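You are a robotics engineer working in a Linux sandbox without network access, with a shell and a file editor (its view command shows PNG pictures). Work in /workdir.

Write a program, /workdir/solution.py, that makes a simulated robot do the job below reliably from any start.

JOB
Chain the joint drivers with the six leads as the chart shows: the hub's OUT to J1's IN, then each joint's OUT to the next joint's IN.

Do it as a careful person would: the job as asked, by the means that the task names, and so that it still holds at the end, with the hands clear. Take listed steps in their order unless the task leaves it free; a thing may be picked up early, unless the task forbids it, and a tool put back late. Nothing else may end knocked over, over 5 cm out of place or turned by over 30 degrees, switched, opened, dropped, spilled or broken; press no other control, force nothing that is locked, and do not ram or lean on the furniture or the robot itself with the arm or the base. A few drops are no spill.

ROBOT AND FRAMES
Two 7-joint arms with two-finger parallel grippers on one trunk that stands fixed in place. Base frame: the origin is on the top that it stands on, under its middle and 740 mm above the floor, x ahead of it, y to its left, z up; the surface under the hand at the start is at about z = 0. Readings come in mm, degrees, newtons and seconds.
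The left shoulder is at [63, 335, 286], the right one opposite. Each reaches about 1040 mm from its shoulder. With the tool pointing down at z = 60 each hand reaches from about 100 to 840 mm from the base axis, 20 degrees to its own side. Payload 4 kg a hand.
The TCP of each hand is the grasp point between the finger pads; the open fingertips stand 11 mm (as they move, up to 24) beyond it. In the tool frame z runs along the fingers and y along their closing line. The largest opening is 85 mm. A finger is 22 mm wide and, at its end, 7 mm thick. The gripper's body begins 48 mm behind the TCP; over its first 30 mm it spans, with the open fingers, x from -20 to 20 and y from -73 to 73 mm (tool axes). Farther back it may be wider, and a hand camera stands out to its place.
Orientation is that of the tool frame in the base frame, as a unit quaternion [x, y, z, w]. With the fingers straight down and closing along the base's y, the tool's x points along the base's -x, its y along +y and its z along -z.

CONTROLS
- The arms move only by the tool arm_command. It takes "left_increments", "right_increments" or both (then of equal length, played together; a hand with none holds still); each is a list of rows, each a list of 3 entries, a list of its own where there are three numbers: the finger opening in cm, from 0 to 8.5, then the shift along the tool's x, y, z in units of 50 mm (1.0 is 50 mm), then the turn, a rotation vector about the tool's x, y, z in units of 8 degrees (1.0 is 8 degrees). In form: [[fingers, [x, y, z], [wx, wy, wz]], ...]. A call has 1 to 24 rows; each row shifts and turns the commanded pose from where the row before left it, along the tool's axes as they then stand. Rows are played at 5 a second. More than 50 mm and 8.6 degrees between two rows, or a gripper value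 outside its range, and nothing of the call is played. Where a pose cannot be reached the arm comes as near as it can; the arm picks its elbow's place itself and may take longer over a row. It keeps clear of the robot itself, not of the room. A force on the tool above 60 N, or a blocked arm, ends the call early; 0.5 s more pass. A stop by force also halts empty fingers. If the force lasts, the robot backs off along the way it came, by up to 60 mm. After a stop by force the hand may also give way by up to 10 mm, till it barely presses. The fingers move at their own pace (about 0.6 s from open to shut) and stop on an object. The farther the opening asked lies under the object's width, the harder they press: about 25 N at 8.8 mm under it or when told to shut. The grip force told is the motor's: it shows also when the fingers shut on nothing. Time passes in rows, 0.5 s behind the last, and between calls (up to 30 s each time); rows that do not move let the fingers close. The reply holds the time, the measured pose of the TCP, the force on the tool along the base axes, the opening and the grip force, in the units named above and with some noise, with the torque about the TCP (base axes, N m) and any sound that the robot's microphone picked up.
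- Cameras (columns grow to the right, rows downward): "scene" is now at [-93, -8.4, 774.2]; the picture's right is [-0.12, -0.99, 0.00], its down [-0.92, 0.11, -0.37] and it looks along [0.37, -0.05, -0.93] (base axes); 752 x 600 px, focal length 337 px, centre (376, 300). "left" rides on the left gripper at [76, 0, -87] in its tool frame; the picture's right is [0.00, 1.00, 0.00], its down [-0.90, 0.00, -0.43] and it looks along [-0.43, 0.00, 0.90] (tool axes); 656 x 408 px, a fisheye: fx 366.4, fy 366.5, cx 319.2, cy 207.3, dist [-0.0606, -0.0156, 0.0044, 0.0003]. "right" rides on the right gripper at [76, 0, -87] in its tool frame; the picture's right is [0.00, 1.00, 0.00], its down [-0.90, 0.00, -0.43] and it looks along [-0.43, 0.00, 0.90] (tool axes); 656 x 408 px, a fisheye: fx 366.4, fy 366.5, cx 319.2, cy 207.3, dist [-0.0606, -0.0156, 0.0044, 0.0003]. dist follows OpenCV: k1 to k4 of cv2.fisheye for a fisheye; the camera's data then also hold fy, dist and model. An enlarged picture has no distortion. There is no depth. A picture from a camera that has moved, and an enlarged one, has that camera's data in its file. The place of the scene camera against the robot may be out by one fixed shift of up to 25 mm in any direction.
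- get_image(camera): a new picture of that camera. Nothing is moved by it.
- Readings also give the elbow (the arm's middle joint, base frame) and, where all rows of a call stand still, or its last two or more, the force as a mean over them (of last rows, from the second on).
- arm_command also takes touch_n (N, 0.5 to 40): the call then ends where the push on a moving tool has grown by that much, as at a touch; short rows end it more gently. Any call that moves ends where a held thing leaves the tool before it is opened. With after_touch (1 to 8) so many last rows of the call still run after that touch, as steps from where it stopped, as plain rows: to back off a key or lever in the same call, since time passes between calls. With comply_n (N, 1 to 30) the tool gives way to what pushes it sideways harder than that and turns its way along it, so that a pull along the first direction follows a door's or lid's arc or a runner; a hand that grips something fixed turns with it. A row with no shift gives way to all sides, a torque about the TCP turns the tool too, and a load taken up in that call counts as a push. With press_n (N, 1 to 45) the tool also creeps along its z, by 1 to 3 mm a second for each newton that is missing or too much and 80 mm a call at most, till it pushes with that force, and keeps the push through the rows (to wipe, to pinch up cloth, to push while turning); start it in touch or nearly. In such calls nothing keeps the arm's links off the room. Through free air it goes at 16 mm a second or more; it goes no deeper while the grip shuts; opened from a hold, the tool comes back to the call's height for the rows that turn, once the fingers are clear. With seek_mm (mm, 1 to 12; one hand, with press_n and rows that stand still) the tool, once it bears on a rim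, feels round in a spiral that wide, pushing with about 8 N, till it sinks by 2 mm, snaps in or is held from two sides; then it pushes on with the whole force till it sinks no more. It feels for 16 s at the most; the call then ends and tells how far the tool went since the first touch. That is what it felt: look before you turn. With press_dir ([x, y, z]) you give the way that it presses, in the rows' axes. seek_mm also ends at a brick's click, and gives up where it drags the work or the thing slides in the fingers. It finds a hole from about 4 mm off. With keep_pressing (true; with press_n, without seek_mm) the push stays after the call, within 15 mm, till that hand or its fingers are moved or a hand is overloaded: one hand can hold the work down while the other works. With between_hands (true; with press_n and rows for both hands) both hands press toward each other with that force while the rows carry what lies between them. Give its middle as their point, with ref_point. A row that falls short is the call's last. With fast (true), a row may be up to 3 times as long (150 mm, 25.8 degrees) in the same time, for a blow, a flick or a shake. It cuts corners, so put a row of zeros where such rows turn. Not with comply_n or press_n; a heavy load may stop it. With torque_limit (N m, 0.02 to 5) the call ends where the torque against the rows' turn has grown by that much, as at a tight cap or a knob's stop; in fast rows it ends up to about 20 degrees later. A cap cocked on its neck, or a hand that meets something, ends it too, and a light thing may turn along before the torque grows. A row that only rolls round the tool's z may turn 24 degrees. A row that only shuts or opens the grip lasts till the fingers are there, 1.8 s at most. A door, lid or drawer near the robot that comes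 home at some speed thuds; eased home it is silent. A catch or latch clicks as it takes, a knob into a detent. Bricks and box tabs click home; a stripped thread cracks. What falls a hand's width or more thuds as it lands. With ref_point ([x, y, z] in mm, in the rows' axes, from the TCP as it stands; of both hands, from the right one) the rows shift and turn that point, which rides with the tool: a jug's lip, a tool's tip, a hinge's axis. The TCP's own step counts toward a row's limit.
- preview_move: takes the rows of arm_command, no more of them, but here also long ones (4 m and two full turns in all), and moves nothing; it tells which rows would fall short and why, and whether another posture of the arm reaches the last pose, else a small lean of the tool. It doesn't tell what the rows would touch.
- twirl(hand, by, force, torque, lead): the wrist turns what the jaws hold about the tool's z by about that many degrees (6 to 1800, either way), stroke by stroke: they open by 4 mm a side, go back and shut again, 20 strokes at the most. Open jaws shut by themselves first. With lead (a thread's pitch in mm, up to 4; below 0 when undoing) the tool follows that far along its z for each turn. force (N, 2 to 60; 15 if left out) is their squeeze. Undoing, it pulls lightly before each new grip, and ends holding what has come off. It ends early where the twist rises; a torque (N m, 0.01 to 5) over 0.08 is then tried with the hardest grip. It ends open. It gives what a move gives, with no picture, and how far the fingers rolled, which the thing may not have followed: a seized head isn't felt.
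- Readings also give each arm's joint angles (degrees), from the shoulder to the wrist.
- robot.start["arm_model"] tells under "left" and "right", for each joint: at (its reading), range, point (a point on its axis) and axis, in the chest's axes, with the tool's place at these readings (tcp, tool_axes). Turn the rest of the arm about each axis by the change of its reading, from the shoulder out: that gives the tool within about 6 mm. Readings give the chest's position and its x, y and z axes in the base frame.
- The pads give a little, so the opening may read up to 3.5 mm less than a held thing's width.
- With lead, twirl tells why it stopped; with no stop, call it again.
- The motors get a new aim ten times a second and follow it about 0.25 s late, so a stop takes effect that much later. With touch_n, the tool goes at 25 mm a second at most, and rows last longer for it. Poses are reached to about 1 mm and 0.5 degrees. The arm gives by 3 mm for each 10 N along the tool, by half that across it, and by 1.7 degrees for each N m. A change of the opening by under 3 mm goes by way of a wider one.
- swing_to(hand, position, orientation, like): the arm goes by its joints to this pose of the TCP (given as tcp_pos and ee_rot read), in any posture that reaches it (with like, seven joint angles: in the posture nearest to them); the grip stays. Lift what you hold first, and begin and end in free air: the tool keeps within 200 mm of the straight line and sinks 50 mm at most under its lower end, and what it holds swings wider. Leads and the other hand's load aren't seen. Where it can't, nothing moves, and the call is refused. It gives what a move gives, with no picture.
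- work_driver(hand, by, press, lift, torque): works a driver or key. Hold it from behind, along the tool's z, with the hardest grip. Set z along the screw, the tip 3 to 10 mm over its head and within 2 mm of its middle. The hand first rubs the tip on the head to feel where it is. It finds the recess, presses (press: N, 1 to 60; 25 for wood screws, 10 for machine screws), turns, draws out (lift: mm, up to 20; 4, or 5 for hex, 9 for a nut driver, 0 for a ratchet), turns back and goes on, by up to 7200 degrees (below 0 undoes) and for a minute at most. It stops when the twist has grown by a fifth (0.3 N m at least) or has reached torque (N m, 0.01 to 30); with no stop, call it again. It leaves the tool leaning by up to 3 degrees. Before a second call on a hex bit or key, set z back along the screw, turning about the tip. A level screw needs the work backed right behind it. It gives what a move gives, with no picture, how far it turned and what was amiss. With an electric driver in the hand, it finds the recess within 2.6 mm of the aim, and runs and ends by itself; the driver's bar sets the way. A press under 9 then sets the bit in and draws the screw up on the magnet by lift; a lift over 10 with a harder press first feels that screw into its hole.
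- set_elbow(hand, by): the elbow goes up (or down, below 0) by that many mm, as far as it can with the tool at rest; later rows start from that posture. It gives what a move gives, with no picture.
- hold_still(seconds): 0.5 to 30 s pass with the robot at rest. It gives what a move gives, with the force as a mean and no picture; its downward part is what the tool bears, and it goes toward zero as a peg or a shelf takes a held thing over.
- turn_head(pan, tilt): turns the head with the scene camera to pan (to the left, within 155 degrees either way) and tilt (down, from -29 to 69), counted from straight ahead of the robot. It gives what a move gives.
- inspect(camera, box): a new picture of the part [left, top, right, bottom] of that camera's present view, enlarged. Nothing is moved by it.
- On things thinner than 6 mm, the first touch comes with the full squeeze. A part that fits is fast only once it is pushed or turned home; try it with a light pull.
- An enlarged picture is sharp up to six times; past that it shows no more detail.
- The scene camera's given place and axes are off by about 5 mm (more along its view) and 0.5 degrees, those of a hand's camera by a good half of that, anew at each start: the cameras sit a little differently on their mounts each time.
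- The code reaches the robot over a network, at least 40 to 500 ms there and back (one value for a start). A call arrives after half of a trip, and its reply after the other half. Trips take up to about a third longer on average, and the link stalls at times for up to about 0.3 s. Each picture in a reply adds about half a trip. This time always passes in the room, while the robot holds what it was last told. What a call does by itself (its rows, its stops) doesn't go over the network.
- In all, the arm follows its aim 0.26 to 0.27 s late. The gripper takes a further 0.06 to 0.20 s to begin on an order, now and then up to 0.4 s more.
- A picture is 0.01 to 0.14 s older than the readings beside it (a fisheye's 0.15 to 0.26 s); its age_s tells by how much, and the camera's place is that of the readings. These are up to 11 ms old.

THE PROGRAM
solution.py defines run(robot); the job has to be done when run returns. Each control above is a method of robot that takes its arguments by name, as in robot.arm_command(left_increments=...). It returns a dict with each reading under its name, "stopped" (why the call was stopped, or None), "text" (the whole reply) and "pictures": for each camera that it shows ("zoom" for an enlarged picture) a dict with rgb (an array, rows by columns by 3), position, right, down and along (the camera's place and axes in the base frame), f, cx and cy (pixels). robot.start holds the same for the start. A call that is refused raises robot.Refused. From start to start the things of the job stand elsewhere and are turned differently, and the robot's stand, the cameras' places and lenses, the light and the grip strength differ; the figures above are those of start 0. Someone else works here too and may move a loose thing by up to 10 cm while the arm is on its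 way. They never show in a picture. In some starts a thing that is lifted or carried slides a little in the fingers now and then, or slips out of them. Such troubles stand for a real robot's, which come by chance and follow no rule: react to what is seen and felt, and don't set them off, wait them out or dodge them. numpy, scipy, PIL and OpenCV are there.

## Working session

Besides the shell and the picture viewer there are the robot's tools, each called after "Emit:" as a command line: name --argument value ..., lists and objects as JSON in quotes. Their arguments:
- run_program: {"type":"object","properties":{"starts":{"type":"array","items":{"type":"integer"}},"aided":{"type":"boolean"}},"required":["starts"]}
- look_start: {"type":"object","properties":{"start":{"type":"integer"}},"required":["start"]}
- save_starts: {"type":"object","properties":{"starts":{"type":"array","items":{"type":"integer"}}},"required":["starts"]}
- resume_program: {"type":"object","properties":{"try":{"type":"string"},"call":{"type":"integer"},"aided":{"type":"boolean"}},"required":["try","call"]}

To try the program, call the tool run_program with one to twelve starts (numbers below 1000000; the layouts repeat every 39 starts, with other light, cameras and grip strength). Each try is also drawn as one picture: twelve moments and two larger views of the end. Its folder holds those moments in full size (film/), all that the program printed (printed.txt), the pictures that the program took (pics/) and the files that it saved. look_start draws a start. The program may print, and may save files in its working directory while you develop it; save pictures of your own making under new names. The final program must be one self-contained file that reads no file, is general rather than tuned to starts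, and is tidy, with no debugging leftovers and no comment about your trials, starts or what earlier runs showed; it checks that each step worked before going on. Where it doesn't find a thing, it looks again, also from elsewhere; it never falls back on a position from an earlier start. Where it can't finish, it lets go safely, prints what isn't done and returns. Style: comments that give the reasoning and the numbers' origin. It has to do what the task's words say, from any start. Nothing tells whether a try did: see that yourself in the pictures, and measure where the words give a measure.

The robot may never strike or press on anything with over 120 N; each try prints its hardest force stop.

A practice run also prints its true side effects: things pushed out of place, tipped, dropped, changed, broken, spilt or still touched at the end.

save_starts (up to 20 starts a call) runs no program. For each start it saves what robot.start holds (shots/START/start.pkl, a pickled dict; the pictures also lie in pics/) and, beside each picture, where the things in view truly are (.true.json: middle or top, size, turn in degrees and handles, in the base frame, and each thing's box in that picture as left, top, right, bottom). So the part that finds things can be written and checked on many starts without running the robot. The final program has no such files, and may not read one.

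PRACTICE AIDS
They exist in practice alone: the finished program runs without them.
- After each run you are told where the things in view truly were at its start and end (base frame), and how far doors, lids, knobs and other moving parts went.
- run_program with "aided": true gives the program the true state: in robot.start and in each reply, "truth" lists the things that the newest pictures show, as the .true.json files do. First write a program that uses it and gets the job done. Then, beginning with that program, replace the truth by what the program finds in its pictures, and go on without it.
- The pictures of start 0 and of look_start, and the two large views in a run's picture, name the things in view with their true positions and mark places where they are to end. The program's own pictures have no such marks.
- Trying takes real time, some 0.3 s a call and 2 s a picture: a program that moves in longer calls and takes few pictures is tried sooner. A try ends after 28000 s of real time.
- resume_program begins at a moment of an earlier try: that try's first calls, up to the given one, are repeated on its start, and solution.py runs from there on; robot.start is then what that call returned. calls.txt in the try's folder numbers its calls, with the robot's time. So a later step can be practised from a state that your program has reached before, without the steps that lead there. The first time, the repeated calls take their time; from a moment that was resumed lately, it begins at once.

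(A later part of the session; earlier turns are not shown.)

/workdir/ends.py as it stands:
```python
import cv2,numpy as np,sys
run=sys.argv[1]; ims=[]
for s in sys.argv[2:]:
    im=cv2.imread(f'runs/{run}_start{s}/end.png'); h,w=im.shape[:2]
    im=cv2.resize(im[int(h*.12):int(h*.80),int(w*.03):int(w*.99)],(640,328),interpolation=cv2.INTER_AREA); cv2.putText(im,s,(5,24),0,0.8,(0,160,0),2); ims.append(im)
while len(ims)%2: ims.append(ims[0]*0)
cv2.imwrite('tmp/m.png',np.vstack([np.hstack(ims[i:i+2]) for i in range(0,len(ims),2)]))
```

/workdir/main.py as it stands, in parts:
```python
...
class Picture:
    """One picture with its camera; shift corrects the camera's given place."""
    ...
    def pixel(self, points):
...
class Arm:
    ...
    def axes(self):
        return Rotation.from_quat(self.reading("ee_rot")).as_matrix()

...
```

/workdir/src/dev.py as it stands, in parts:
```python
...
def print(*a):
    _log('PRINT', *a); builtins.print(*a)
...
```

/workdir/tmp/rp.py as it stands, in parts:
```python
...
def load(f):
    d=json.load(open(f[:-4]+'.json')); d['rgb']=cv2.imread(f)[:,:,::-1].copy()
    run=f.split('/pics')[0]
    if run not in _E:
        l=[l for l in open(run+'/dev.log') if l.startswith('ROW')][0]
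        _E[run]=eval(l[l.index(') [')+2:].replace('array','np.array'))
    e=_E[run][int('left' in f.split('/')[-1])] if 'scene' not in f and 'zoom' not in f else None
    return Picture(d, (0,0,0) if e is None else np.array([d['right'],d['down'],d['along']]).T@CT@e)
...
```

Emit:
run_program --starts '[99,138,91,39,41,42,44,55,57,64,70,73]'

```text
start 99: the program ran to its end; ended at 2017 s after 1240 calls; force stops 0; side effects: bus blue lead is still touched; picture: runs/029_start99/film.png
truly, at the start (base frame, mm): red lead middle [62.0, 138.0, 3.0]; red plug middle [132.0, 221.0, 7.0], turned -54.0 degrees; red plug middle [162.0, 179.0, 7.0], turned -54.0 degrees; white lead middle [-19.0, 47.0, 3.0]; white plug middle [88.0, 65.0, 7.0], turned -95.0 degrees; white plug middle [84.0, 14.0, 7.0], turned -95.0 degrees; blue lead middle [34.0, -111.0, 4.0]; blue plug middle [106.0, -31.0, 7.0], turned -53.0 degrees; blue plug middle [136.0, -73.0, 7.0], turned -58.0 degrees; yellow lead middle [66.0, -163.0, 4.0]; yellow plug middle [173.0, -137.0, 7.0], turned -86.0 degrees; yellow plug middle [168.0, -186.0, 7.0], turned -91.0 degrees; green lead middle [60.0, -249.0, 3.0]; green plug middle [168.0, -233.0, 7.0], turned -93.0 degrees; green plug middle [161.0, -284.0, 7.0], turned -98.0 degrees; purple lead middle [60.0, -397.0, 3.0]
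truly, at the end (base frame, mm): red lead middle [61.0, 138.0, 3.0]; red plug middle [132.0, 221.0, 7.0], turned -54.0 degrees; red plug middle [162.0, 179.0, 7.0], turned -54.0 degrees; white lead middle [110.0, 72.0, 22.0]; white plug middle [207.0, 148.0, 40.0], turned -90.0 degrees; white plug middle [207.0, -6.0, 40.0], turned -90.0 degrees; blue lead middle [104.0, 22.0, 40.0]; blue plug middle [207.0, 80.0, 40.0], turned -89.0 degrees; blue plug middle [206.0, -41.0, 40.0], turned -93.0 degrees; yellow lead middle [120.0, -65.0, 32.0]; yellow plug middle [207.0, -178.0, 40.0], turned 90.0 degrees; yellow plug middle [207.0, 44.0, 40.0], turned 90.0 degrees; green lead middle [107.0, -150.0, 20.0]; green plug middle [207.0, -92.0, 40.0], turned -90.0 degrees; green plug middle [207.0, -214.0, 40.0], turned -90.0 degrees; purple lead middle [63.0, -167.0, 10.0]
Stopped: dev time limit
Not plugged: J4 OUT, J5 IN, J5 OUT, J6 IN
seated 8 pops 1 t 2016 put_down:15 plug_in:33 insert:10 slide_out:9 fetch:2 start_over:1 tried 33

start 138: the program ran to its end; ended at 2023 s after 1189 calls; force stops 0; side effects: bus blue lead is still touched; picture: runs/029_start138/film.png
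truly, at the start (base frame, mm): red lead middle [62.0, 138.0, 3.0]; red plug middle [132.0, 221.0, 7.0], turned -54.0 degrees; red plug middle [162.0, 179.0, 7.0], turned -54.0 degrees; white lead middle [-19.0, 47.0, 3.0]; white plug middle [88.0, 65.0, 7.0], turned -95.0 degrees; white plug middle [84.0, 14.0, 7.0], turned -95.0 degrees; blue lead middle [34.0, -111.0, 4.0]; blue plug middle [106.0, -31.0, 7.0], turned -53.0 degrees; blue plug middle [136.0, -73.0, 7.0], turned -58.0 degrees; yellow lead middle [66.0, -163.0, 4.0]; yellow plug middle [173.0, -137.0, 7.0], turned -86.0 degrees; yellow plug middle [168.0, -186.0, 7.0], turned -91.0 degrees; green lead middle [60.0, -249.0, 3.0]; green plug middle [168.0, -233.0, 7.0], turned -93.0 degrees; green plug middle [161.0, -284.0, 7.0], turned -98.0 degrees; purple lead middle [60.0, -397.0, 3.0]
truly, at the end (base frame, mm): red lead middle [62.0, 138.0, 3.0]; red plug middle [132.0, 221.0, 7.0], turned -54.0 degrees; red plug middle [162.0, 179.0, 7.0], turned -54.0 degrees; white lead middle [110.0, 72.0, 22.0]; white plug middle [207.0, 148.0, 40.0], turned -90.0 degrees; white plug middle [207.0, -6.0, 40.0], turned -90.0 degrees; blue lead middle [104.0, 16.0, 44.0]; blue plug middle [207.0, 80.0, 40.0], turned -89.0 degrees; blue plug middle [207.0, -41.0, 40.0], turned -92.0 degrees; yellow lead middle [143.0, -73.0, 55.0]; yellow plug middle [207.0, 44.0, 40.0], turned -89.0 degrees; yellow plug middle [207.0, -178.0, 40.0], turned -91.0 degrees; green lead middle [138.0, -139.0, 58.0]; green plug middle [207.0, -92.0, 40.0], turned -90.0 degrees; green plug middle [207.0, -213.0, 40.0], turned -93.0 degrees; purple lead middle [160.0, -205.0, 46.0]
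Stopped: dev time limit
Not plugged: J5 OUT, J6 IN
seated 10 pops 1 t 2022 put_down:14 plug_in:33 insert:12 slide_out:10 fetch:2 start_over:1 tried 33

start 91: the program ran to its end; ended at 903 s after 685 calls; force stops 0; side effects: none; picture: runs/029_start91/film.png
truly, at the start (base frame, mm): red lead middle [32.0, 277.0, 3.0]; red plug middle [140.0, 268.0, 7.0], turned -109.0 degrees; red plug middle [123.0, 219.0, 7.0], turned -109.0 degrees; white lead middle [42.0, 127.0, 3.0]; white plug middle [141.0, 173.0, 7.0], turned -79.0 degrees; white plug middle [150.0, 121.0, 7.0], turned -79.0 degrees; blue lead middle [-20.0, 43.0, 3.0]; blue plug middle [87.0, 63.0, 7.0], turned -93.0 degrees; blue plug middle [84.0, 11.0, 7.0], turned -93.0 degrees; yellow lead middle [52.0, -35.0, 3.0]; yellow plug middle [154.0, 9.0, 7.0], turned -85.0 degrees; yellow plug middle [158.0, -43.0, 7.0], turned -85.0 degrees; green lead middle [60.0, -193.0, 3.0]; green plug middle [142.0, -122.0, 7.0], turned -63.0 degrees; green plug middle [165.0, -169.0, 7.0], turned -64.0 degrees; purple lead middle [17.0, -255.0, 4.0]
truly, at the end (base frame, mm): red lead middle [108.0, -225.0, 20.0]; red plug middle [207.0, -164.0, 41.0], turned -90.0 degrees; red plug middle [207.0, -286.0, 40.0], turned -90.0 degrees; white lead middle [110.0, 171.0, 21.0]; white plug middle [207.0, 248.0, 40.0], turned -90.0 degrees; white plug middle [207.0, 94.0, 40.0], turned -90.0 degrees; blue lead middle [106.0, 119.0, 22.0]; blue plug middle [207.0, 180.0, 40.0], turned -90.0 degrees; blue plug middle [207.0, 58.0, 40.0], turned -90.0 degrees; yellow lead middle [120.0, 30.0, 25.0]; yellow plug middle [207.0, 144.0, 40.0], turned -90.0 degrees; yellow plug middle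 [207.0, -78.0, 40.0], turned -90.0 degrees; green lead middle [107.0, -53.0, 21.0]; green plug middle [207.0, 8.0, 40.0], turned -90.0 degrees; green plug middle [207.0, -114.0, 40.0], turned -90.0 degrees; purple lead middle [119.0, -139.0, 28.0]
The chain is complete.
seated 12 pops 0 t 903 insert:12 plug_in:17 put_down:5 fetch:1 tried 17

start 39: the program ran to its end; ended at 1001 s after 520 calls; force stops 0; side effects: none; picture: runs/029_start39/film.png
truly, at the start (base frame, mm): red lead middle [40.0, 149.0, 6.0]; red plug middle [115.0, 219.0, 7.0], turned -66.0 degrees; red plug middle [147.0, 184.0, 7.0], turned -61.0 degrees; white lead middle [47.0, 111.0, 3.0]; white plug middle [157.0, 106.0, 7.0], turned -106.0 degrees; white plug middle [138.0, 59.0, 7.0], turned -99.0 degrees; blue lead middle [95.0, -31.0, 3.0]; blue plug middle [199.0, -1.0, 7.0], turned -88.0 degrees; blue plug middle [201.0, -53.0, 7.0], turned -88.0 degrees; yellow lead middle [74.0, -109.0, 3.0]; yellow plug middle [181.0, -95.0, 7.0], turned -97.0 degrees; yellow plug middle [175.0, -147.0, 7.0], turned -97.0 degrees; green lead middle [122.0, -219.0, 3.0]; green plug middle [228.0, -199.0, 7.0], turned -94.0 degrees; green plug middle [225.0, -251.0, 7.0], turned -94.0 degrees; purple lead middle [123.0, -362.0, 3.0]
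truly, at the end (base frame, mm): red lead middle [157.0, -276.0, 19.0]; red plug middle [257.0, -214.0, 40.0], turned -90.0 degrees; red plug middle [257.0, -336.0, 40.0], turned -90.0 degrees; white lead middle [160.0, 121.0, 21.0]; white plug middle [257.0, 198.0, 40.0], turned -90.0 degrees; white plug middle [257.0, 44.0, 40.0], turned -90.0 degrees; blue lead middle [156.0, 69.0, 21.0]; blue plug middle [257.0, 130.0, 40.0], turned -90.0 degrees; blue plug middle [257.0, 8.0, 40.0], turned -90.0 degrees; yellow lead middle [170.0, -16.0, 25.0]; yellow plug middle [257.0, 94.0, 40.0], turned -90.0 degrees; yellow plug middle [257.0, -128.0, 40.0], turned -90.0 degrees; green lead middle [157.0, -102.0, 22.0]; green plug middle [257.0, -42.0, 40.0], turned -90.0 degrees; green plug middle [257.0, -164.0, 40.0], turned -90.0 degrees; purple lead middle [169.0, -189.0, 28.0]
The chain is complete.
seated 12 pops 0 t 1000 insert:12 plug_in:14 slide_out:1 fetch:1 put_down:1 tried 14

start 41: the program ran to its end; ended at 719 s after 425 calls; force stops 0; side effects: none; picture: runs/029_start41/film.png
truly, at the start (base frame, mm): red lead middle [44.0, 261.0, 3.0]; red plug middle [152.0, 248.0, 7.0], turned -111.0 degrees; red plug middle [133.0, 199.0, 7.0], turned -111.0 degrees; white lead middle [82.0, 77.0, 5.0]; white plug middle [177.0, 132.0, 7.0], turned -72.0 degrees; white plug middle [188.0, 83.0, 7.0], turned -74.0 degrees; blue lead middle [103.0, 34.0, 3.0]; blue plug middle [213.0, 17.0, 7.0], turned -111.0 degrees; blue plug middle [189.0, -29.0, 7.0], turned -108.0 degrees; yellow lead middle [58.0, -102.0, 3.0]; yellow plug middle [164.0, -77.0, 7.0], turned -91.0 degrees; yellow plug middle [163.0, -129.0, 7.0], turned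 -91.0 degrees; green lead middle [76.0, -224.0, 3.0]; green plug middle [177.0, -185.0, 7.0], turned -83.0 degrees; green plug middle [183.0, -237.0, 7.0], turned -83.0 degrees; purple lead middle [94.0, -371.0, 3.0]
truly, at the end (base frame, mm): red lead middle [157.0, -276.0, 20.0]; red plug middle [257.0, -214.0, 40.0], turned -90.0 degrees; red plug middle [257.0, -336.0, 40.0], turned -90.0 degrees; white lead middle [160.0, 122.0, 21.0]; white plug middle [257.0, 198.0, 40.0], turned -90.0 degrees; white plug middle [257.0, 44.0, 40.0], turned -90.0 degrees; blue lead middle [156.0, 69.0, 21.0]; blue plug middle [257.0, 130.0, 40.0], turned -90.0 degrees; blue plug middle [257.0, 8.0, 40.0], turned -90.0 degrees; yellow lead middle [170.0, -16.0, 26.0]; yellow plug middle [257.0, 94.0, 40.0], turned -90.0 degrees; yellow plug middle [257.0, -128.0, 40.0], turned -90.0 degrees; green lead middle [157.0, -103.0, 22.0]; green plug middle [257.0, -42.0, 40.0], turned -90.0 degrees; green plug middle [257.0, -164.0, 40.0], turned -90.0 degrees; purple lead middle [169.0, -189.0, 28.0]
The chain is complete.
seated 12 pops 0 t 718 insert:12 plug_in:12 fetch:1 tried 12

start 42: the program ran to its end; ended at 971 s after 669 calls; force stops 0; side effects: none; picture: runs/029_start42/film.png
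truly, at the start (base frame, mm): red lead middle [98.0, 183.0, 3.0]; red plug middle [202.0, 214.0, 7.0], turned -87.0 degrees; red plug middle [205.0, 162.0, 7.0], turned -87.0 degrees; white lead middle [28.0, 38.0, 3.0]; white plug middle [109.0, 111.0, 7.0], turned -62.0 degrees; white plug middle [133.0, 65.0, 7.0], turned -62.0 degrees; blue lead middle [117.0, 33.0, 8.0]; blue plug middle [224.0, 26.0, 7.0], turned -108.0 degrees; blue plug middle [208.0, -23.0, 7.0], turned -108.0 degrees; yellow lead middle [57.0, -111.0, 3.0]; yellow plug middle [158.0, -71.0, 7.0], turned -83.0 degrees; yellow plug middle [165.0, -123.0, 7.0], turned -83.0 degrees; green lead middle [54.0, -230.0, 4.0]; green plug middle [159.0, -193.0, 7.0], turned -81.0 degrees; green plug middle [157.0, -243.0, 7.0], turned -82.0 degrees; purple lead middle [107.0, -267.0, 3.0]
truly, at the end (base frame, mm): red lead middle [158.0, -277.0, 19.0]; red plug middle [257.0, -214.0, 40.0], turned -90.0 degrees; red plug middle [257.0, -336.0, 40.0], turned -90.0 degrees; white lead middle [160.0, 121.0, 21.0]; white plug middle [257.0, 198.0, 40.0], turned -90.0 degrees; white plug middle [257.0, 44.0, 40.0], turned -90.0 degrees; blue lead middle [156.0, 69.0, 23.0]; blue plug middle [257.0, 130.0, 40.0], turned -90.0 degrees; blue plug middle [257.0, 8.0, 40.0], turned -90.0 degrees; yellow lead middle [170.0, -17.0, 25.0]; yellow plug middle [257.0, 94.0, 40.0], turned -90.0 degrees; yellow plug middle [257.0, -128.0, 40.0], turned -90.0 degrees; green lead middle [157.0, -103.0, 21.0]; green plug middle [257.0, -42.0, 40.0], turned -90.0 degrees; green plug middle [257.0, -164.0, 40.0], turned -90.0 degrees; purple lead middle [170.0, -188.0, 24.0]
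The chain is complete.
seated 12 pops 0 t 970 insert:12 plug_in:16 put_down:2 fetch:1 slide_out:2 tried 16

start 44: the program ran to its end; ended at 725 s after 459 calls; force stops 0; side effects: none; picture: runs/029_start44/film.png
truly, at the start (base frame, mm): red lead middle [14.0, 167.0, 3.0]; red plug middle [104.0, 228.0, 7.0], turned -69.0 degrees; red plug middle [122.0, 180.0, 7.0], turned -69.0 degrees; white lead middle [56.0, 95.0, 3.0]; white plug middle [163.0, 116.0, 7.0], turned -94.0 degrees; white plug middle [160.0, 64.0, 7.0], turned -94.0 degrees; blue lead middle [80.0, 50.0, 4.0]; blue plug middle [180.0, 6.0, 7.0], turned -128.0 degrees; blue plug middle [148.0, -34.0, 7.0], turned -127.0 degrees; yellow lead middle [96.0, -83.0, 4.0]; yellow plug middle [204.0, -91.0, 7.0], turned -109.0 degrees; yellow plug middle [187.0, -140.0, 7.0], turned -109.0 degrees; green lead middle [-7.0, -129.0, 3.0]; green plug middle [99.0, -105.0, 7.0], turned -91.0 degrees; green plug middle [98.0, -157.0, 7.0], turned -91.0 degrees; purple lead middle [112.0, -285.0, 3.0]
truly, at the end (base frame, mm): red lead middle [157.0, -276.0, 20.0]; red plug middle [257.0, -214.0, 40.0], turned -90.0 degrees; red plug middle [257.0, -336.0, 40.0], turned -90.0 degrees; white lead middle [167.0, 130.0, 23.0]; white plug middle [257.0, 198.0, 40.0], turned -90.0 degrees; white plug middle [257.0, 44.0, 40.0], turned -90.0 degrees; blue lead middle [157.0, 77.0, 23.0]; blue plug middle [257.0, 130.0, 40.0], turned -90.0 degrees; blue plug middle [257.0, 8.0, 40.0], turned -90.0 degrees; yellow lead middle [169.0, -16.0, 25.0]; yellow plug middle [257.0, 94.0, 40.0], turned -90.0 degrees; yellow plug middle [257.0, -128.0, 40.0], turned -90.0 degrees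; green lead middle [157.0, -103.0, 21.0]; green plug middle [257.0, -42.0, 40.0], turned -90.0 degrees; green plug middle [257.0, -164.0, 40.0], turned -90.0 degrees; purple lead middle [170.0, -189.0, 25.0]
The chain is complete.
seated 12 pops 0 t 725 insert:12 plug_in:16 slide_out:2 put_down:1 fetch:1 tried 16

start 55: the program ran to its end; ended at 817 s after 478 calls; force stops 0; side effects: none; picture: runs/029_start55/film.png
truly, at the start (base frame, mm): red lead middle [79.0, 163.0, 3.0]; red plug middle [171.0, 220.0, 7.0], turned -72.0 degrees; red plug middle [187.0, 170.0, 7.0], turned -72.0 degrees; white lead middle [13.0, 90.0, 3.0]; white plug middle [119.0, 112.0, 7.0], turned -92.0 degrees; white plug middle [117.0, 60.0, 7.0], turned -92.0 degrees; blue lead middle [70.0, 24.0, 3.0]; blue plug middle [181.0, 13.0, 7.0], turned -119.0 degrees; blue plug middle [156.0, -32.0, 7.0], turned -119.0 degrees; yellow lead middle [66.0, -123.0, 3.0]; yellow plug middle [170.0, -94.0, 7.0], turned -89.0 degrees; yellow plug middle [171.0, -146.0, 7.0], turned -89.0 degrees; green lead middle [24.0, -192.0, 4.0]; green plug middle [132.0, -186.0, 7.0], turned -103.0 degrees; green plug middle [122.0, -238.0, 7.0], turned -99.0 degrees; purple lead middle [103.0, -219.0, 3.0]
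truly, at the end (base frame, mm): red lead middle [158.0, -277.0, 19.0]; red plug middle [257.0, -214.0, 40.0], turned -90.0 degrees; red plug middle [257.0, -336.0, 40.0], turned -90.0 degrees; white lead middle [160.0, 122.0, 21.0]; white plug middle [257.0, 198.0, 40.0], turned -89.0 degrees; white plug middle [257.0, 44.0, 40.0], turned -90.0 degrees; blue lead middle [157.0, 59.0, 22.0]; blue plug middle [257.0, 130.0, 40.0], turned -90.0 degrees; blue plug middle [257.0, 8.0, 40.0], turned -90.0 degrees; yellow lead middle [170.0, -17.0, 25.0]; yellow plug middle [257.0, 94.0, 40.0], turned -90.0 degrees; yellow plug middle [257.0, -128.0, 40.0], turned -90.0 degrees; green lead middle [157.0, -103.0, 22.0]; green plug middle [257.0, -42.0, 40.0], turned -90.0 degrees; green plug middle [257.0, -164.0, 40.0], turned -90.0 degrees; purple lead middle [169.0, -189.0, 28.0]
The chain is complete.
seated 12 pops 0 t 816 insert:12 plug_in:15 put_down:2 slide_out:1 fetch:1 tried 15

start 57: the program ran to its end; ended at 1055 s after 569 calls; force stops 0; side effects: none; picture: runs/029_start57/film.png
truly, at the start (base frame, mm): red lead middle [78.0, 271.0, 3.0]; red plug middle [186.0, 259.0, 7.0], turned -110.0 degrees; red plug middle [168.0, 210.0, 7.0], turned -110.0 degrees; white lead middle [26.0, 127.0, 3.0]; white plug middle [134.0, 122.0, 7.0], turned -107.0 degrees; white plug middle [119.0, 72.0, 7.0], turned -107.0 degrees; blue lead middle [117.0, -20.0, 3.0]; blue plug middle [223.0, 4.0, 7.0], turned -91.0 degrees; blue plug middle [221.0, -48.0, 7.0], turned -94.0 degrees; yellow lead middle [36.0, -80.0, 3.0]; yellow plug middle [138.0, -108.0, 7.0], turned -115.0 degrees; yellow plug middle [129.0, -126.0, 7.0], turned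 -111.0 degrees; green lead middle [107.0, -144.0, 4.0]; green plug middle [214.0, -146.0, 7.0], turned -105.0 degrees; green plug middle [200.0, -196.0, 7.0], turned -105.0 degrees; purple lead middle [105.0, -225.0, 3.0]
truly, at the end (base frame, mm): red lead middle [157.0, -276.0, 20.0]; red plug middle [257.0, -214.0, 40.0], turned -90.0 degrees; red plug middle [257.0, -336.0, 40.0], turned -90.0 degrees; white lead middle [160.0, 121.0, 21.0]; white plug middle [257.0, 198.0, 40.0], turned -90.0 degrees; white plug middle [257.0, 44.0, 40.0], turned -90.0 degrees; blue lead middle [156.0, 70.0, 21.0]; blue plug middle [257.0, 130.0, 40.0], turned -90.0 degrees; blue plug middle [257.0, 8.0, 40.0], turned -90.0 degrees; yellow lead middle [170.0, -18.0, 24.0]; yellow plug middle [256.0, 94.0, 40.0], turned -89.0 degrees; yellow plug middle [257.0, -128.0, 40.0], turned -90.0 degrees; green lead middle [157.0, -101.0, 21.0]; green plug middle [256.0, -42.0, 41.0], turned -90.0 degrees; green plug middle [257.0, -164.0, 40.0], turned -90.0 degrees; purple lead middle [169.0, -189.0, 27.0]
The chain is complete.
seated 12 pops 0 t 1054 insert:13 plug_in:16 slide_out:3 put_down:1 fetch:1 tried 16

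start 64: the program ran to its end; ended at 898 s after 513 calls; force stops 0; side effects: none; picture: runs/029_start64/film.png
truly, at the start (base frame, mm): red lead middle [56.0, 256.0, 3.0]; red plug middle [160.0, 228.0, 7.0], turned -119.0 degrees; red plug middle [135.0, 182.0, 7.0], turned -119.0 degrees; white lead middle [113.0, 121.0, 3.0]; white plug middle [222.0, 125.0, 7.0], turned -102.0 degrees; white plug middle [211.0, 74.0, 7.0], turned -102.0 degrees; blue lead middle [85.0, -28.0, 3.0]; blue plug middle [189.0, 2.0, 7.0], turned -88.0 degrees; blue plug middle [191.0, -50.0, 7.0], turned -88.0 degrees; yellow lead middle [117.0, -107.0, 3.0]; yellow plug middle [222.0, -82.0, 7.0], turned -90.0 degrees; yellow plug middle [222.0, -134.0, 7.0], turned -90.0 degrees; green lead middle [113.0, -229.0, 3.0]; green plug middle [212.0, -186.0, 7.0], turned -81.0 degrees; green plug middle [220.0, -238.0, 7.0], turned -81.0 degrees; purple lead middle [78.0, -365.0, 3.0]
truly, at the end (base frame, mm): red lead middle [157.0, -276.0, 19.0]; red plug middle [257.0, -214.0, 40.0], turned -90.0 degrees; red plug middle [257.0, -336.0, 40.0], turned -90.0 degrees; white lead middle [160.0, 121.0, 21.0]; white plug middle [257.0, 198.0, 40.0], turned -90.0 degrees; white plug middle [257.0, 44.0, 40.0], turned -90.0 degrees; blue lead middle [156.0, 69.0, 21.0]; blue plug middle [257.0, 130.0, 40.0], turned -90.0 degrees; blue plug middle [257.0, 8.0, 40.0], turned -90.0 degrees; yellow lead middle [169.0, -16.0, 25.0]; yellow plug middle [257.0, 94.0, 40.0], turned -90.0 degrees; yellow plug middle [257.0, -128.0, 40.0], turned -90.0 degrees; green lead middle [157.0, -103.0, 22.0]; green plug middle [257.0, -42.0, 40.0], turned -90.0 degrees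; green plug middle [257.0, -164.0, 40.0], turned -90.0 degrees; purple lead middle [169.0, -189.0, 27.0]
The chain is complete.
seated 12 pops 0 t 897 insert:12 plug_in:14 put_down:1 slide_out:2 fetch:1 tried 14

start 70: the program ran to its end; ended at 1546 s after 934 calls; force stops 0; side effects: none; picture: runs/029_start70/film.png
truly, at the start (base frame, mm): red lead middle [92.0, 151.0, 4.0]; red plug middle [184.0, 204.0, 7.0], turned -75.0 degrees; red plug middle [197.0, 174.0, 7.0], turned -64.0 degrees; white lead middle [100.0, 121.0, 5.0]; white plug middle [209.0, 104.0, 7.0], turned -112.0 degrees; white plug middle [186.0, 61.0, 7.0], turned -110.0 degrees; blue lead middle [97.0, -28.0, 3.0]; blue plug middle [198.0, 12.0, 7.0], turned -82.0 degrees; blue plug middle [205.0, -40.0, 7.0], turned -83.0 degrees; yellow lead middle [94.0, -61.0, 6.0]; yellow plug middle [209.0, -98.0, 7.0], turned -116.0 degrees; yellow plug middle [140.0, -157.0, 7.0], turned -134.0 degrees; green lead middle [33.0, -251.0, 6.0]; green plug middle [123.0, -203.0, 8.0], turned 127.0 degrees; green plug middle [132.0, -232.0, 7.0], turned 92.0 degrees; purple lead middle [107.0, -211.0, 3.0]
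truly, at the end (base frame, mm): red lead middle [158.0, -281.0, 20.0]; red plug middle [257.0, -214.0, 40.0], turned -90.0 degrees; red plug middle [257.0, -336.0, 41.0], turned -90.0 degrees; white lead middle [159.0, 120.0, 20.0]; white plug middle [257.0, 198.0, 40.0], turned -89.0 degrees; white plug middle [257.0, 44.0, 40.0], turned -90.0 degrees; blue lead middle [157.0, 70.0, 21.0]; blue plug middle [257.0, 130.0, 40.0], turned -90.0 degrees; blue plug middle [257.0, 8.0, 40.0], turned -90.0 degrees; yellow lead middle [171.0, -11.0, 22.0]; yellow plug middle [257.0, 94.0, 40.0], turned -90.0 degrees; yellow plug middle [257.0, -127.0, 40.0], turned -93.0 degrees; green lead middle [167.0, -113.0, 26.0]; green plug middle [257.0, -41.0, 40.0], turned -92.0 degrees; green plug middle [257.0, -164.0, 40.0], turned -90.0 degrees; purple lead middle [168.0, -188.0, 34.0]
The chain is complete.
seated 12 pops 1 t 1545 insert:13 plug_in:24 put_down:8 slide_out:1 fetch:2 start_over:1 tried 24

start 73: the program ran to its end; ended at 885 s after 735 calls; force stops 0; side effects: none; picture: runs/029_start73/film.png
truly, at the start (base frame, mm): red lead middle [58.0, 219.0, 3.0]; red plug middle [167.0, 209.0, 7.0], turned -109.0 degrees; red plug middle [150.0, 160.0, 7.0], turned -109.0 degrees; white lead middle [6.0, 77.0, 3.0]; white plug middle [113.0, 98.0, 7.0], turned -96.0 degrees; white plug middle [109.0, 44.0, 7.0], turned -93.0 degrees; blue lead middle [112.0, 56.0, 3.0]; blue plug middle [221.0, 46.0, 7.0], turned -109.0 degrees; blue plug middle [203.0, -3.0, 7.0], turned -109.0 degrees; yellow lead middle [79.0, -93.0, 3.0]; yellow plug middle [186.0, -72.0, 7.0], turned -93.0 degrees; yellow plug middle [183.0, -124.0, 7.0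], turned -93.0 degrees; green lead middle [37.0, -203.0, 3.0]; green plug middle [151.0, -179.0, 7.0], turned -86.0 degrees; green plug middle [132.0, -227.0, 7.0], turned -85.0 degrees; purple lead middle [77.0, -299.0, 3.0]
truly, at the end (base frame, mm): red lead middle [157.0, -277.0, 20.0]; red plug middle [257.0, -214.0, 40.0], turned -90.0 degrees; red plug middle [257.0, -336.0, 40.0], turned -90.0 degrees; white lead middle [179.0, 129.0, 37.0]; white plug middle [257.0, 198.0, 40.0], turned -90.0 degrees; white plug middle [256.0, 45.0, 41.0], turned -92.0 degrees; blue lead middle [156.0, 69.0, 21.0]; blue plug middle [257.0, 130.0, 40.0], turned -90.0 degrees; blue plug middle [257.0, 8.0, 40.0], turned -90.0 degrees; yellow lead middle [170.0, -16.0, 25.0]; yellow plug middle [257.0, 94.0, 40.0], turned -90.0 degrees; yellow plug middle [257.0, -128.0, 40.0], turned -90.0 degrees; green lead middle [157.0, -103.0, 21.0]; green plug middle [257.0, -42.0, 40.0], turned -90.0 degrees; green plug middle [257.0, -164.0, 40.0], turned -90.0 degrees; purple lead middle [169.0, -188.0, 27.0]
The chain is complete.
seated 12 pops 0 t 885 insert:12 plug_in:17 put_down:1 slide_out:5 fetch:1 tried 17
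```

```bash
cd /workdir && python3 sm.py 029_start99 | grep -v "c[0-4]\.[0-9] g[0-9]*/-\?[0-9]*R\?n\? dir in$" | cut -c1-220; python3 ends.py 029 99 138
```

```text
== 029_start99
0 L50 #46 t73 r whi(97,64,h-4,0.86) HUBO c11.0 g14/30 stg put
2 L148 #114 t176 r whi(106,-5,h-57,0.85) J1I c45.9 g115/-20n stg slide(95,11)
3 L187 #140 t216 r whi(92,10,h-57,0.88) J1I c18.8 g115/-10 stg slide(111,16)
4 L224 #163 t251 r whi(94,7,h-71,0.87) J1I c18.8 g75/-20 stg slide(163,20)
6 L310 #218 t334 r blu(113,-25,h37,0.99) J2I c14.8 g24/40 stg put
8 L398 #276 t418 r blu(206,-93,h-9,0.96) J1O c2.5 g14/-10n dir seek seek seek EASE-FAIL NOT-IN
9 L475 #338 t549 r blu(207,-54,h-8,0.83) J1O c16.2 g65/10 stg slide(198,-72)
10 L510 #359 t575 r blu(200,-73,h-18,0.84) J1O c1.7 g24/0 dir slide(197,-92) EASE in
11 L570 #398 t627 r yel(187,-140,h-38,0.85) J2O c1.5 g17/-10 dir ROLL put
12 L608 #421 t662 r yel(195,-104,h-26,0.75) J2O c1.7 g24/0 dir ROLL put
13 L651 #448 t702 r yel(191,-108,h-29,0.74) J2O c7.0 g14/-10 dir ->stg ROLL put touch#470
14 L693 #474 t739 r yel(188,-102,h-29,0.76) J2O c9.5 g20/0n dir ROLL put
15 L740 #505 t781 r yel(186,-105,h-30,0.81) J2O c16.0 g20/0R dir FETCH touch#539
16 L790 #541 t863 ~ ~ l yel(200,-89,h0,0.82) J2O c11.7 g24/-20 stg put
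20 L969 #657 t1042 l gre(171,-285,h-47,0.90) J3O c17.2 g85/-10 stg slide(153,-239)
22 L1101 #759 t1122 ~ ~ ~ ~ ~ ~ r pur(177,-390,h-10,0.91) J4O c21.7 g14/22nr10 stg put touch#805
23 L1162 #807 t1210 ~ ~ ~ ~ ~ ~ ~ ~ r pur(182,-400,h-6,0.92) J4O c20.2 g85/40 stg touch#841 MISS
24 L1210 #843 t1298 ~ ~ l pur(181,-400,h-6,0.92) J4O c23.5 g14/10Rnr-10 stg put
26 L1327 #929 t1426 ~ ~ ~ ~ ~ ~ r pur(220,-460,h-77,0.55) J5I c23.0 g14/30 stg put
27 L1388 #977 t1519 ~ ~ ~ ~ ~ ~ ~ ~ r pur(218,-460,h-77,0.62) J5I c14.0 g-12/10 stg put
28 L1449 #1024 t1621 ~ ~ ~ ~ ~ ~ ~ ~ r pur(209,-427,h-60,0.84) J5I c33.7 g-12/22nr18 stg MISS
29 L1501 #1064 t1717 ~ ~ ~ ~ ~ ~ ~ ~ r pur(209,-423,h-64,0.83) J5I c40.5 g-12/30nr18 stg MISS
30 L1559 #1110 t1821 START-OVER ~ ~ POP#1131 FETCH touch#1143
31 L1602 #1147 t1898 l pur(162,-110,h38,0.59) J4O c15.8 g75/0 stg slide(176,-124)
32 L1648 #1179 t1934 l pur(171,-116,h46,0.57) J5I c15.8 g75/0 stg slide(185,-130)
33 L1689 #1206 t1968 l pur(189,-133,h37,0.88) J5I c18.2 g75/10n stg slide(169,-129)
34 L1725 #1228 t1997 PRINT Stopped: dev time limit ~
```

View /workdir/tmp/m.png

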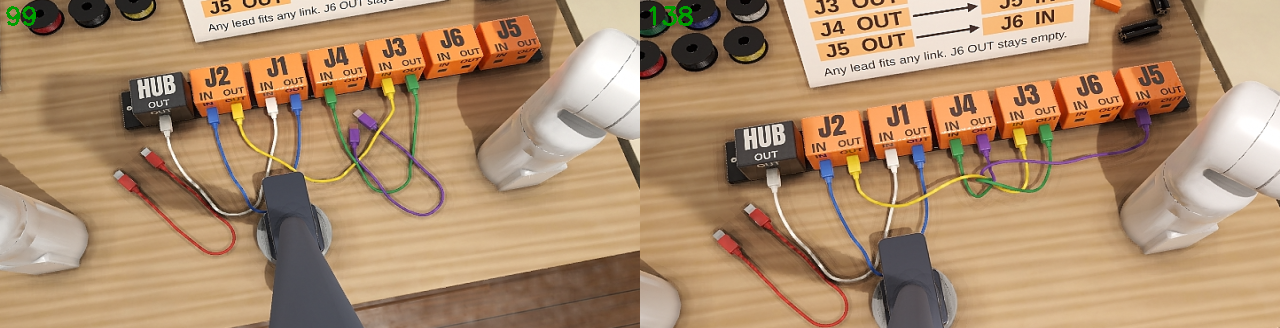

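```bash
cd /workdir && ls runs/029_start99 runs/029_start99/film; python3 sm.py 029_start138 | grep -v "c[0-4]\.[0-9] g[0-9]*/-\?[0-9]*R\?n\? dir in$" | cut -c1-220; cat sm.py | head -60
```

```text
runs/029_start99:
calls.txt
dev.log
end.png
film
film.png
pics
printed.txt
solution.py

runs/029_start99/film:
00_0s.png
01_57s.png
02_117s.png
03_185s.png
04_288s.png
05_441s.png
06_727s.png
07_898s.png
08_1107s.png
09_1362s.png
10_1676s.png
11_2017s.png
== 029_start138
0 L54 #50 t88 r whi(97,64,h-4,0.89) HUBO c11.0 g14/30 stg put
2 L137 #103 t188 r whi(103,-3,h-55,0.89) J1I c46.1 g115/-20n stg slide(92,12)
3 L172 #125 t230 r whi(91,11,h-57,0.87) J1I c18.8 g115/-10 stg slide(110,18)
4 L214 #153 t275 r whi(93,10,h-72,0.89) J1I c19.5 g75/-20n stg slide(162,23)
6 L298 #206 t369 r blu(113,-25,h37,0.99) J2I c15.2 g24/40n stg put
7 L334 #229 t409 r blu(156,-27,h17,0.98) J2I c1.5 g17/10 dir in touch#261
8 L387 #265 t465 r blu(206,-97,h-16,0.94) J1O c3.0 g17/-10n dir EASE-FAIL NOT-IN
9 L444 #307 t536 r blu(207,-53,h-9,0.84) J1O c16.2 g65/10 stg slide(198,-71)
10 L481 #330 t569 r blu(199,-73,h-20,0.84) J1O c1.7 g24/0 dir slide(196,-93) seek in
11 L544 #374 t644 r yel(186,-139,h-39,0.86) J2O c1.5 g17/-10 dir ROLL put
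12 L578 #393 t679 r yel(191,-103,h-31,0.76) J2O c3.2 g24/0n dir ROLL put
13 L625 #424 t729 r yel(187,-109,h-31,0.84) J2O c8.0 g20/0 dir ROLL put
14 L668 #451 t776 r yel(187,-123,h-34,0.86) J2O c1.0 g14/-10 dir ROLL put
15 L715 #482 t826 ~ ~ l yel(126,-148,h-63,0.88) J3I c0.0 g14/0 dir FETCH
17 L819 #555 t987 l yel(182,-183,h-69,0.79) J3I c14.8 g55/0 stg slide(163,-176)
20 L957 #647 t1132 l gre(170,-286,h-46,0.94) J3O c17.2 g85/-10 stg slide(151,-240)
22 L1111 #771 t1236 ~ ~ ~ ~ ~ ~ r pur(177,-391,h-9,0.93) J4O c21.7 g14/22nr10 stg put
23 L1169 #816 t1332 ~ ~ ~ ~ ~ ~ ~ ~ r pur(180,-402,h-7,0.93) J4O c19.8 g75/40 stg touch#856 MISS
24 L1223 #858 t1434 ~ ~ l pur(180,-402,h-7,0.94) J4O c23.5 g14/10Rnr-10 stg put
25 L1280 #901 t1514 l pur(178,-230,h37,0.90) J4O c8.7 g24/10 dir in
26 L1341 #945 t1582
27 L1350 #950 t1587 START-OVER ~ ~ POP#963 FETCH touch#975
28 L1384 #979 t1670 r pur(179,-100,h29,0.92) J5I c20.4 g105/22 stg slide(201,-126)
29 L1417 #998 t1699 r pur(181,-102,h47,0.71) J5I c17.2 g55/10n stg slide(138,-78)
30 L1455 #1022 t1735 r pur(139,-72,h45,0.91) J5I c13.5 g-12/0n stg put
31 L1486 #1039 t1767 r pur(135,-75,h27,0.94) J5I c15.3 g14/22n stg put
33 L1592 #1114 t1902 l pur(161,-158,h43,0.61) J4O c17.2 g75/0n stg slide(133,-94)
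34 L1631 #1140 t1941 l pur(159,-139,h9,0.78) J4O c0.0 g14/0 dir EASE in
35 L1687 #1177 t1999 PRINT Stopped: dev time limit ~
import sys,re
# one line per attempt
for run in sys.argv[1].split(','):
    lo=int(sys.argv[2]) if len(sys.argv)>2 else 0; hi=int(sys.argv[3]) if len(sys.argv)>3 else 999
    print('==',run); cur=None; out=[]; t=0; n=0
    for i,l in enumerate(open(f'runs/{run}/dev.log')):
        m=re.match(r'\s+#(\d+) t(\d+)',l)
        if m: n,t=m.groups()
        if l.startswith(('> plug_in','> start_over')): cur=[f'{len(out)} L{i+1} #{n} t{t}'+' START-OVER'*('over' in l)]; out.append(cur)
        if cur is None: continue
        if l.startswith('> pick'):
            m=re.search(r'M\((\S+) (\w)\w+ (\w+)\((\S+?)\.\d,(\S+?)\.\d,\d+,h(\S+?)\.\d,s(\S+?)\) \(\'(\w+)\', \'(\w)\w+\'\) G\((\S+), (\S+), (\w)\w+, (\w)\w+\)(\S*) (\w)',l); c,a,col,x,y,h,sc,b,p,bk,pi,rv,wd,ro,d=m.groups()
            cur.append(f'{a} {col}({x},{y},h{h},{sc}) {b}{p} c{c} g{bk}/{pi}{"R" if rv=="T" else ""}{"" if wd=="T" else "n"}{ro} {"dir" if d=="T" else "stg"}')
        if l.startswith(('< pick False','< pick None')): cur.append('MISS')
        if l.startswith('< pick M') and ')+' in l: cur.append('high'+re.search(r'\)(\+\S+)',l).group(1))
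        if l.startswith('< pick M') and d=='T' and l.strip().endswith('False)'): cur.append('->stg')
        if l.startswith('< ease_in'): cur.append('EASE' if 'True' in l else 'EASE-FAIL')
        if l.startswith('< look_closely None'): cur.append('NOTSEEN')
        if l.startswith('< slide_out'): m=re.search(r'\w+\((\S+?)\.\d,(\S+?)\.\d',l[18:]); cur.append(f'slide({m.group(1)},{m.group(2)})')
        if l.startswith('> put_down'): cur.append('ROLL' if 'roll' in l else 'put')
        if l.startswith('> fetch'): cur.append('FETCH')
        if 'leant' in l: cur.append(f'LEANT#{n}')
        if l.startswith('PRINT Stop') or 'Traceback' in l: cur.append(l.strip())
        if l.startswith('> push_home'): cur.append('PUSH')
        if l.startswith('< proud None'): cur.append('GONE')
        if l.startswith('< insert'): cur.append('in' if 'True' in l else 'NOT-IN')
        if 'heard: pop' in l: cur.append(f'POP#{n}')
        if 'left the tool' in l: cur.append(f'slip#{n}')
        if 'changed by as' in l: cur.append(f'touch#{n}')
        if 'passed its limit' in l: cur.append(f'FORCE#{n}')
        if 'seek_mm' in l: cur.append('seek')
        if re.search(r't\d+ swing',l): cur.append('~')
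    for c in out[lo:hi]: print(' '.join(c))
```

View /workdir/runs/029_start138/film.png

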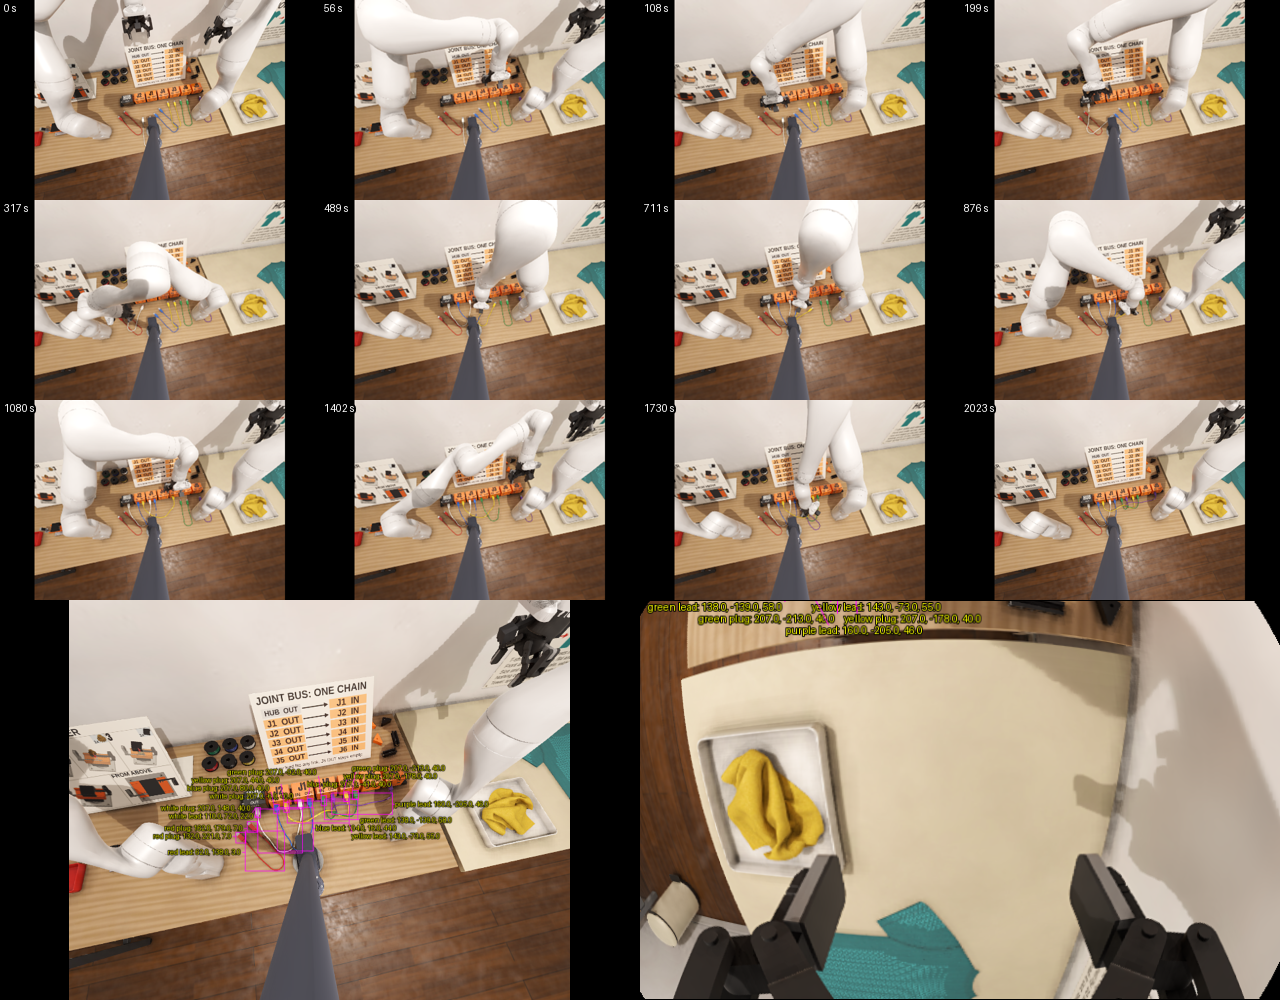

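```bash
cd /workdir && python3 - <<'E'
import cv2, numpy as np, glob, os
ims=[]
for r in ['020_start21','026_start60','027_start99','028_start99','029_start99','029_start138']:
    p=f'runs/{r}/end.png'
    if os.path.exists(p):
        im=cv2.imread(p); print(r, im.shape)
        h,w=im.shape[:2]
        im=cv2.resize(im,(640,int(640*h/w)))
        cv2.putText(im,r,(5,20),0,0.7,(0,255,0),2); ims.append(im)
while len(ims)%2: ims.append(ims[0]*0)
cv2.imwrite('tmp/m.png',np.vstack([np.hstack(ims[i:i+2]) for i in range(0,len(ims),2)]))
E
tail -n 3 runs/028_start99/calls.txt | cut -c1-200; ls runs/029_start138/pics | tail -8
```

```text
020_start21 (600, 752, 3)
026_start60 (600, 752, 3)
027_start99 (600, 752, 3)
028_start99 (600, 752, 3)
029_start99 (600, 752, 3)
029_start138 (600, 752, 3)
680 1015.5 s arm_command
681 1021.0 s swing_to
682 1021.1 s inspect
973_left.json
973_left.png
976_left.json
976_left.png
980_left.json
980_left.png
984_left.json
984_left.png
```

View /workdir/tmp/m.png

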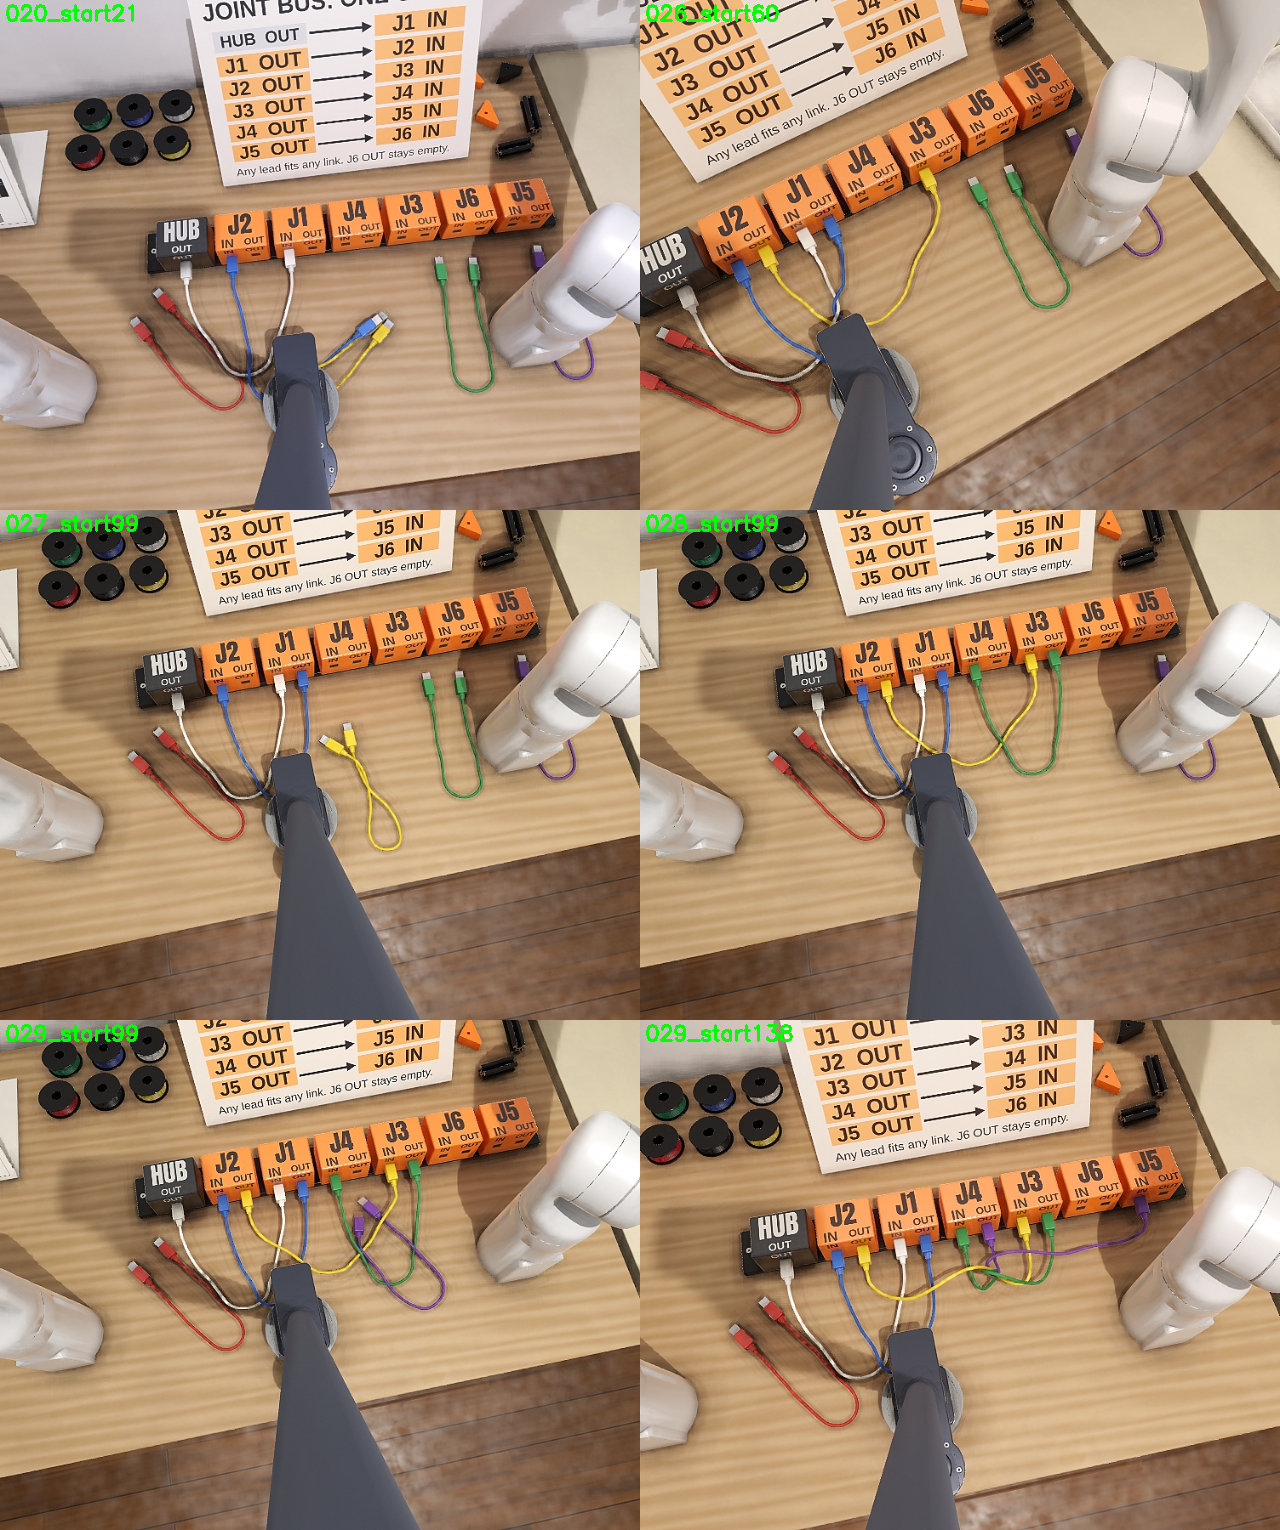

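```bash
cd /workdir && python3 - <<'E'
import cv2, numpy as np, glob, os, json, re
from main import Picture
out=[]
for r in ['028_start99','029_start99','029_start138']:
    fs=sorted(glob.glob(f'runs/{r}/pics/*.json'), key=lambda f:int(re.match(r'(\d+)',os.path.basename(f)).group(1)))
    best=[]
    for f in fs[len(fs)//2:]:
        d=json.load(open(f))
        if 'scene' in f or 'zoom' in f: continue
        d['rgb']=np.zeros((408,656,3),np.uint8)
        p=Picture(d); uv=p.pixel([45,20,20])
        v=np.array([45,20,20])-p.eye
        if 60<uv[0]<600 and 40<uv[1]<370 and v@p.axes[2]>0:
            best.append((-(np.arctan2(np.hypot(*v[:2]),-v[2])),np.linalg.norm(v),f,uv))
    best.sort(key=lambda b:b[0]+b[1]/600)
    for b in best[:2]:
        im=cv2.imread(b[2][:-5]+'.png'); u,v=b[3].astype(int)
        im=cv2.copyMakeBorder(im,100,100,100,100,0)
        c=im[v+100-75:v+100+75,u+100-100:u+100+100]
        c=cv2.resize(c,(600,450),interpolation=cv2.INTER_CUBIC); cv2.putText(c,r+' '+os.path.basename(b[2]),(5,20),0,0.6,(0,255,0),2); out.append(c)
cv2.imwrite('tmp/m.png',np.vstack([np.hstack(out[i:i+2]) for i in range(0,len(out),2)]))
E
```

```text
(no output)
```

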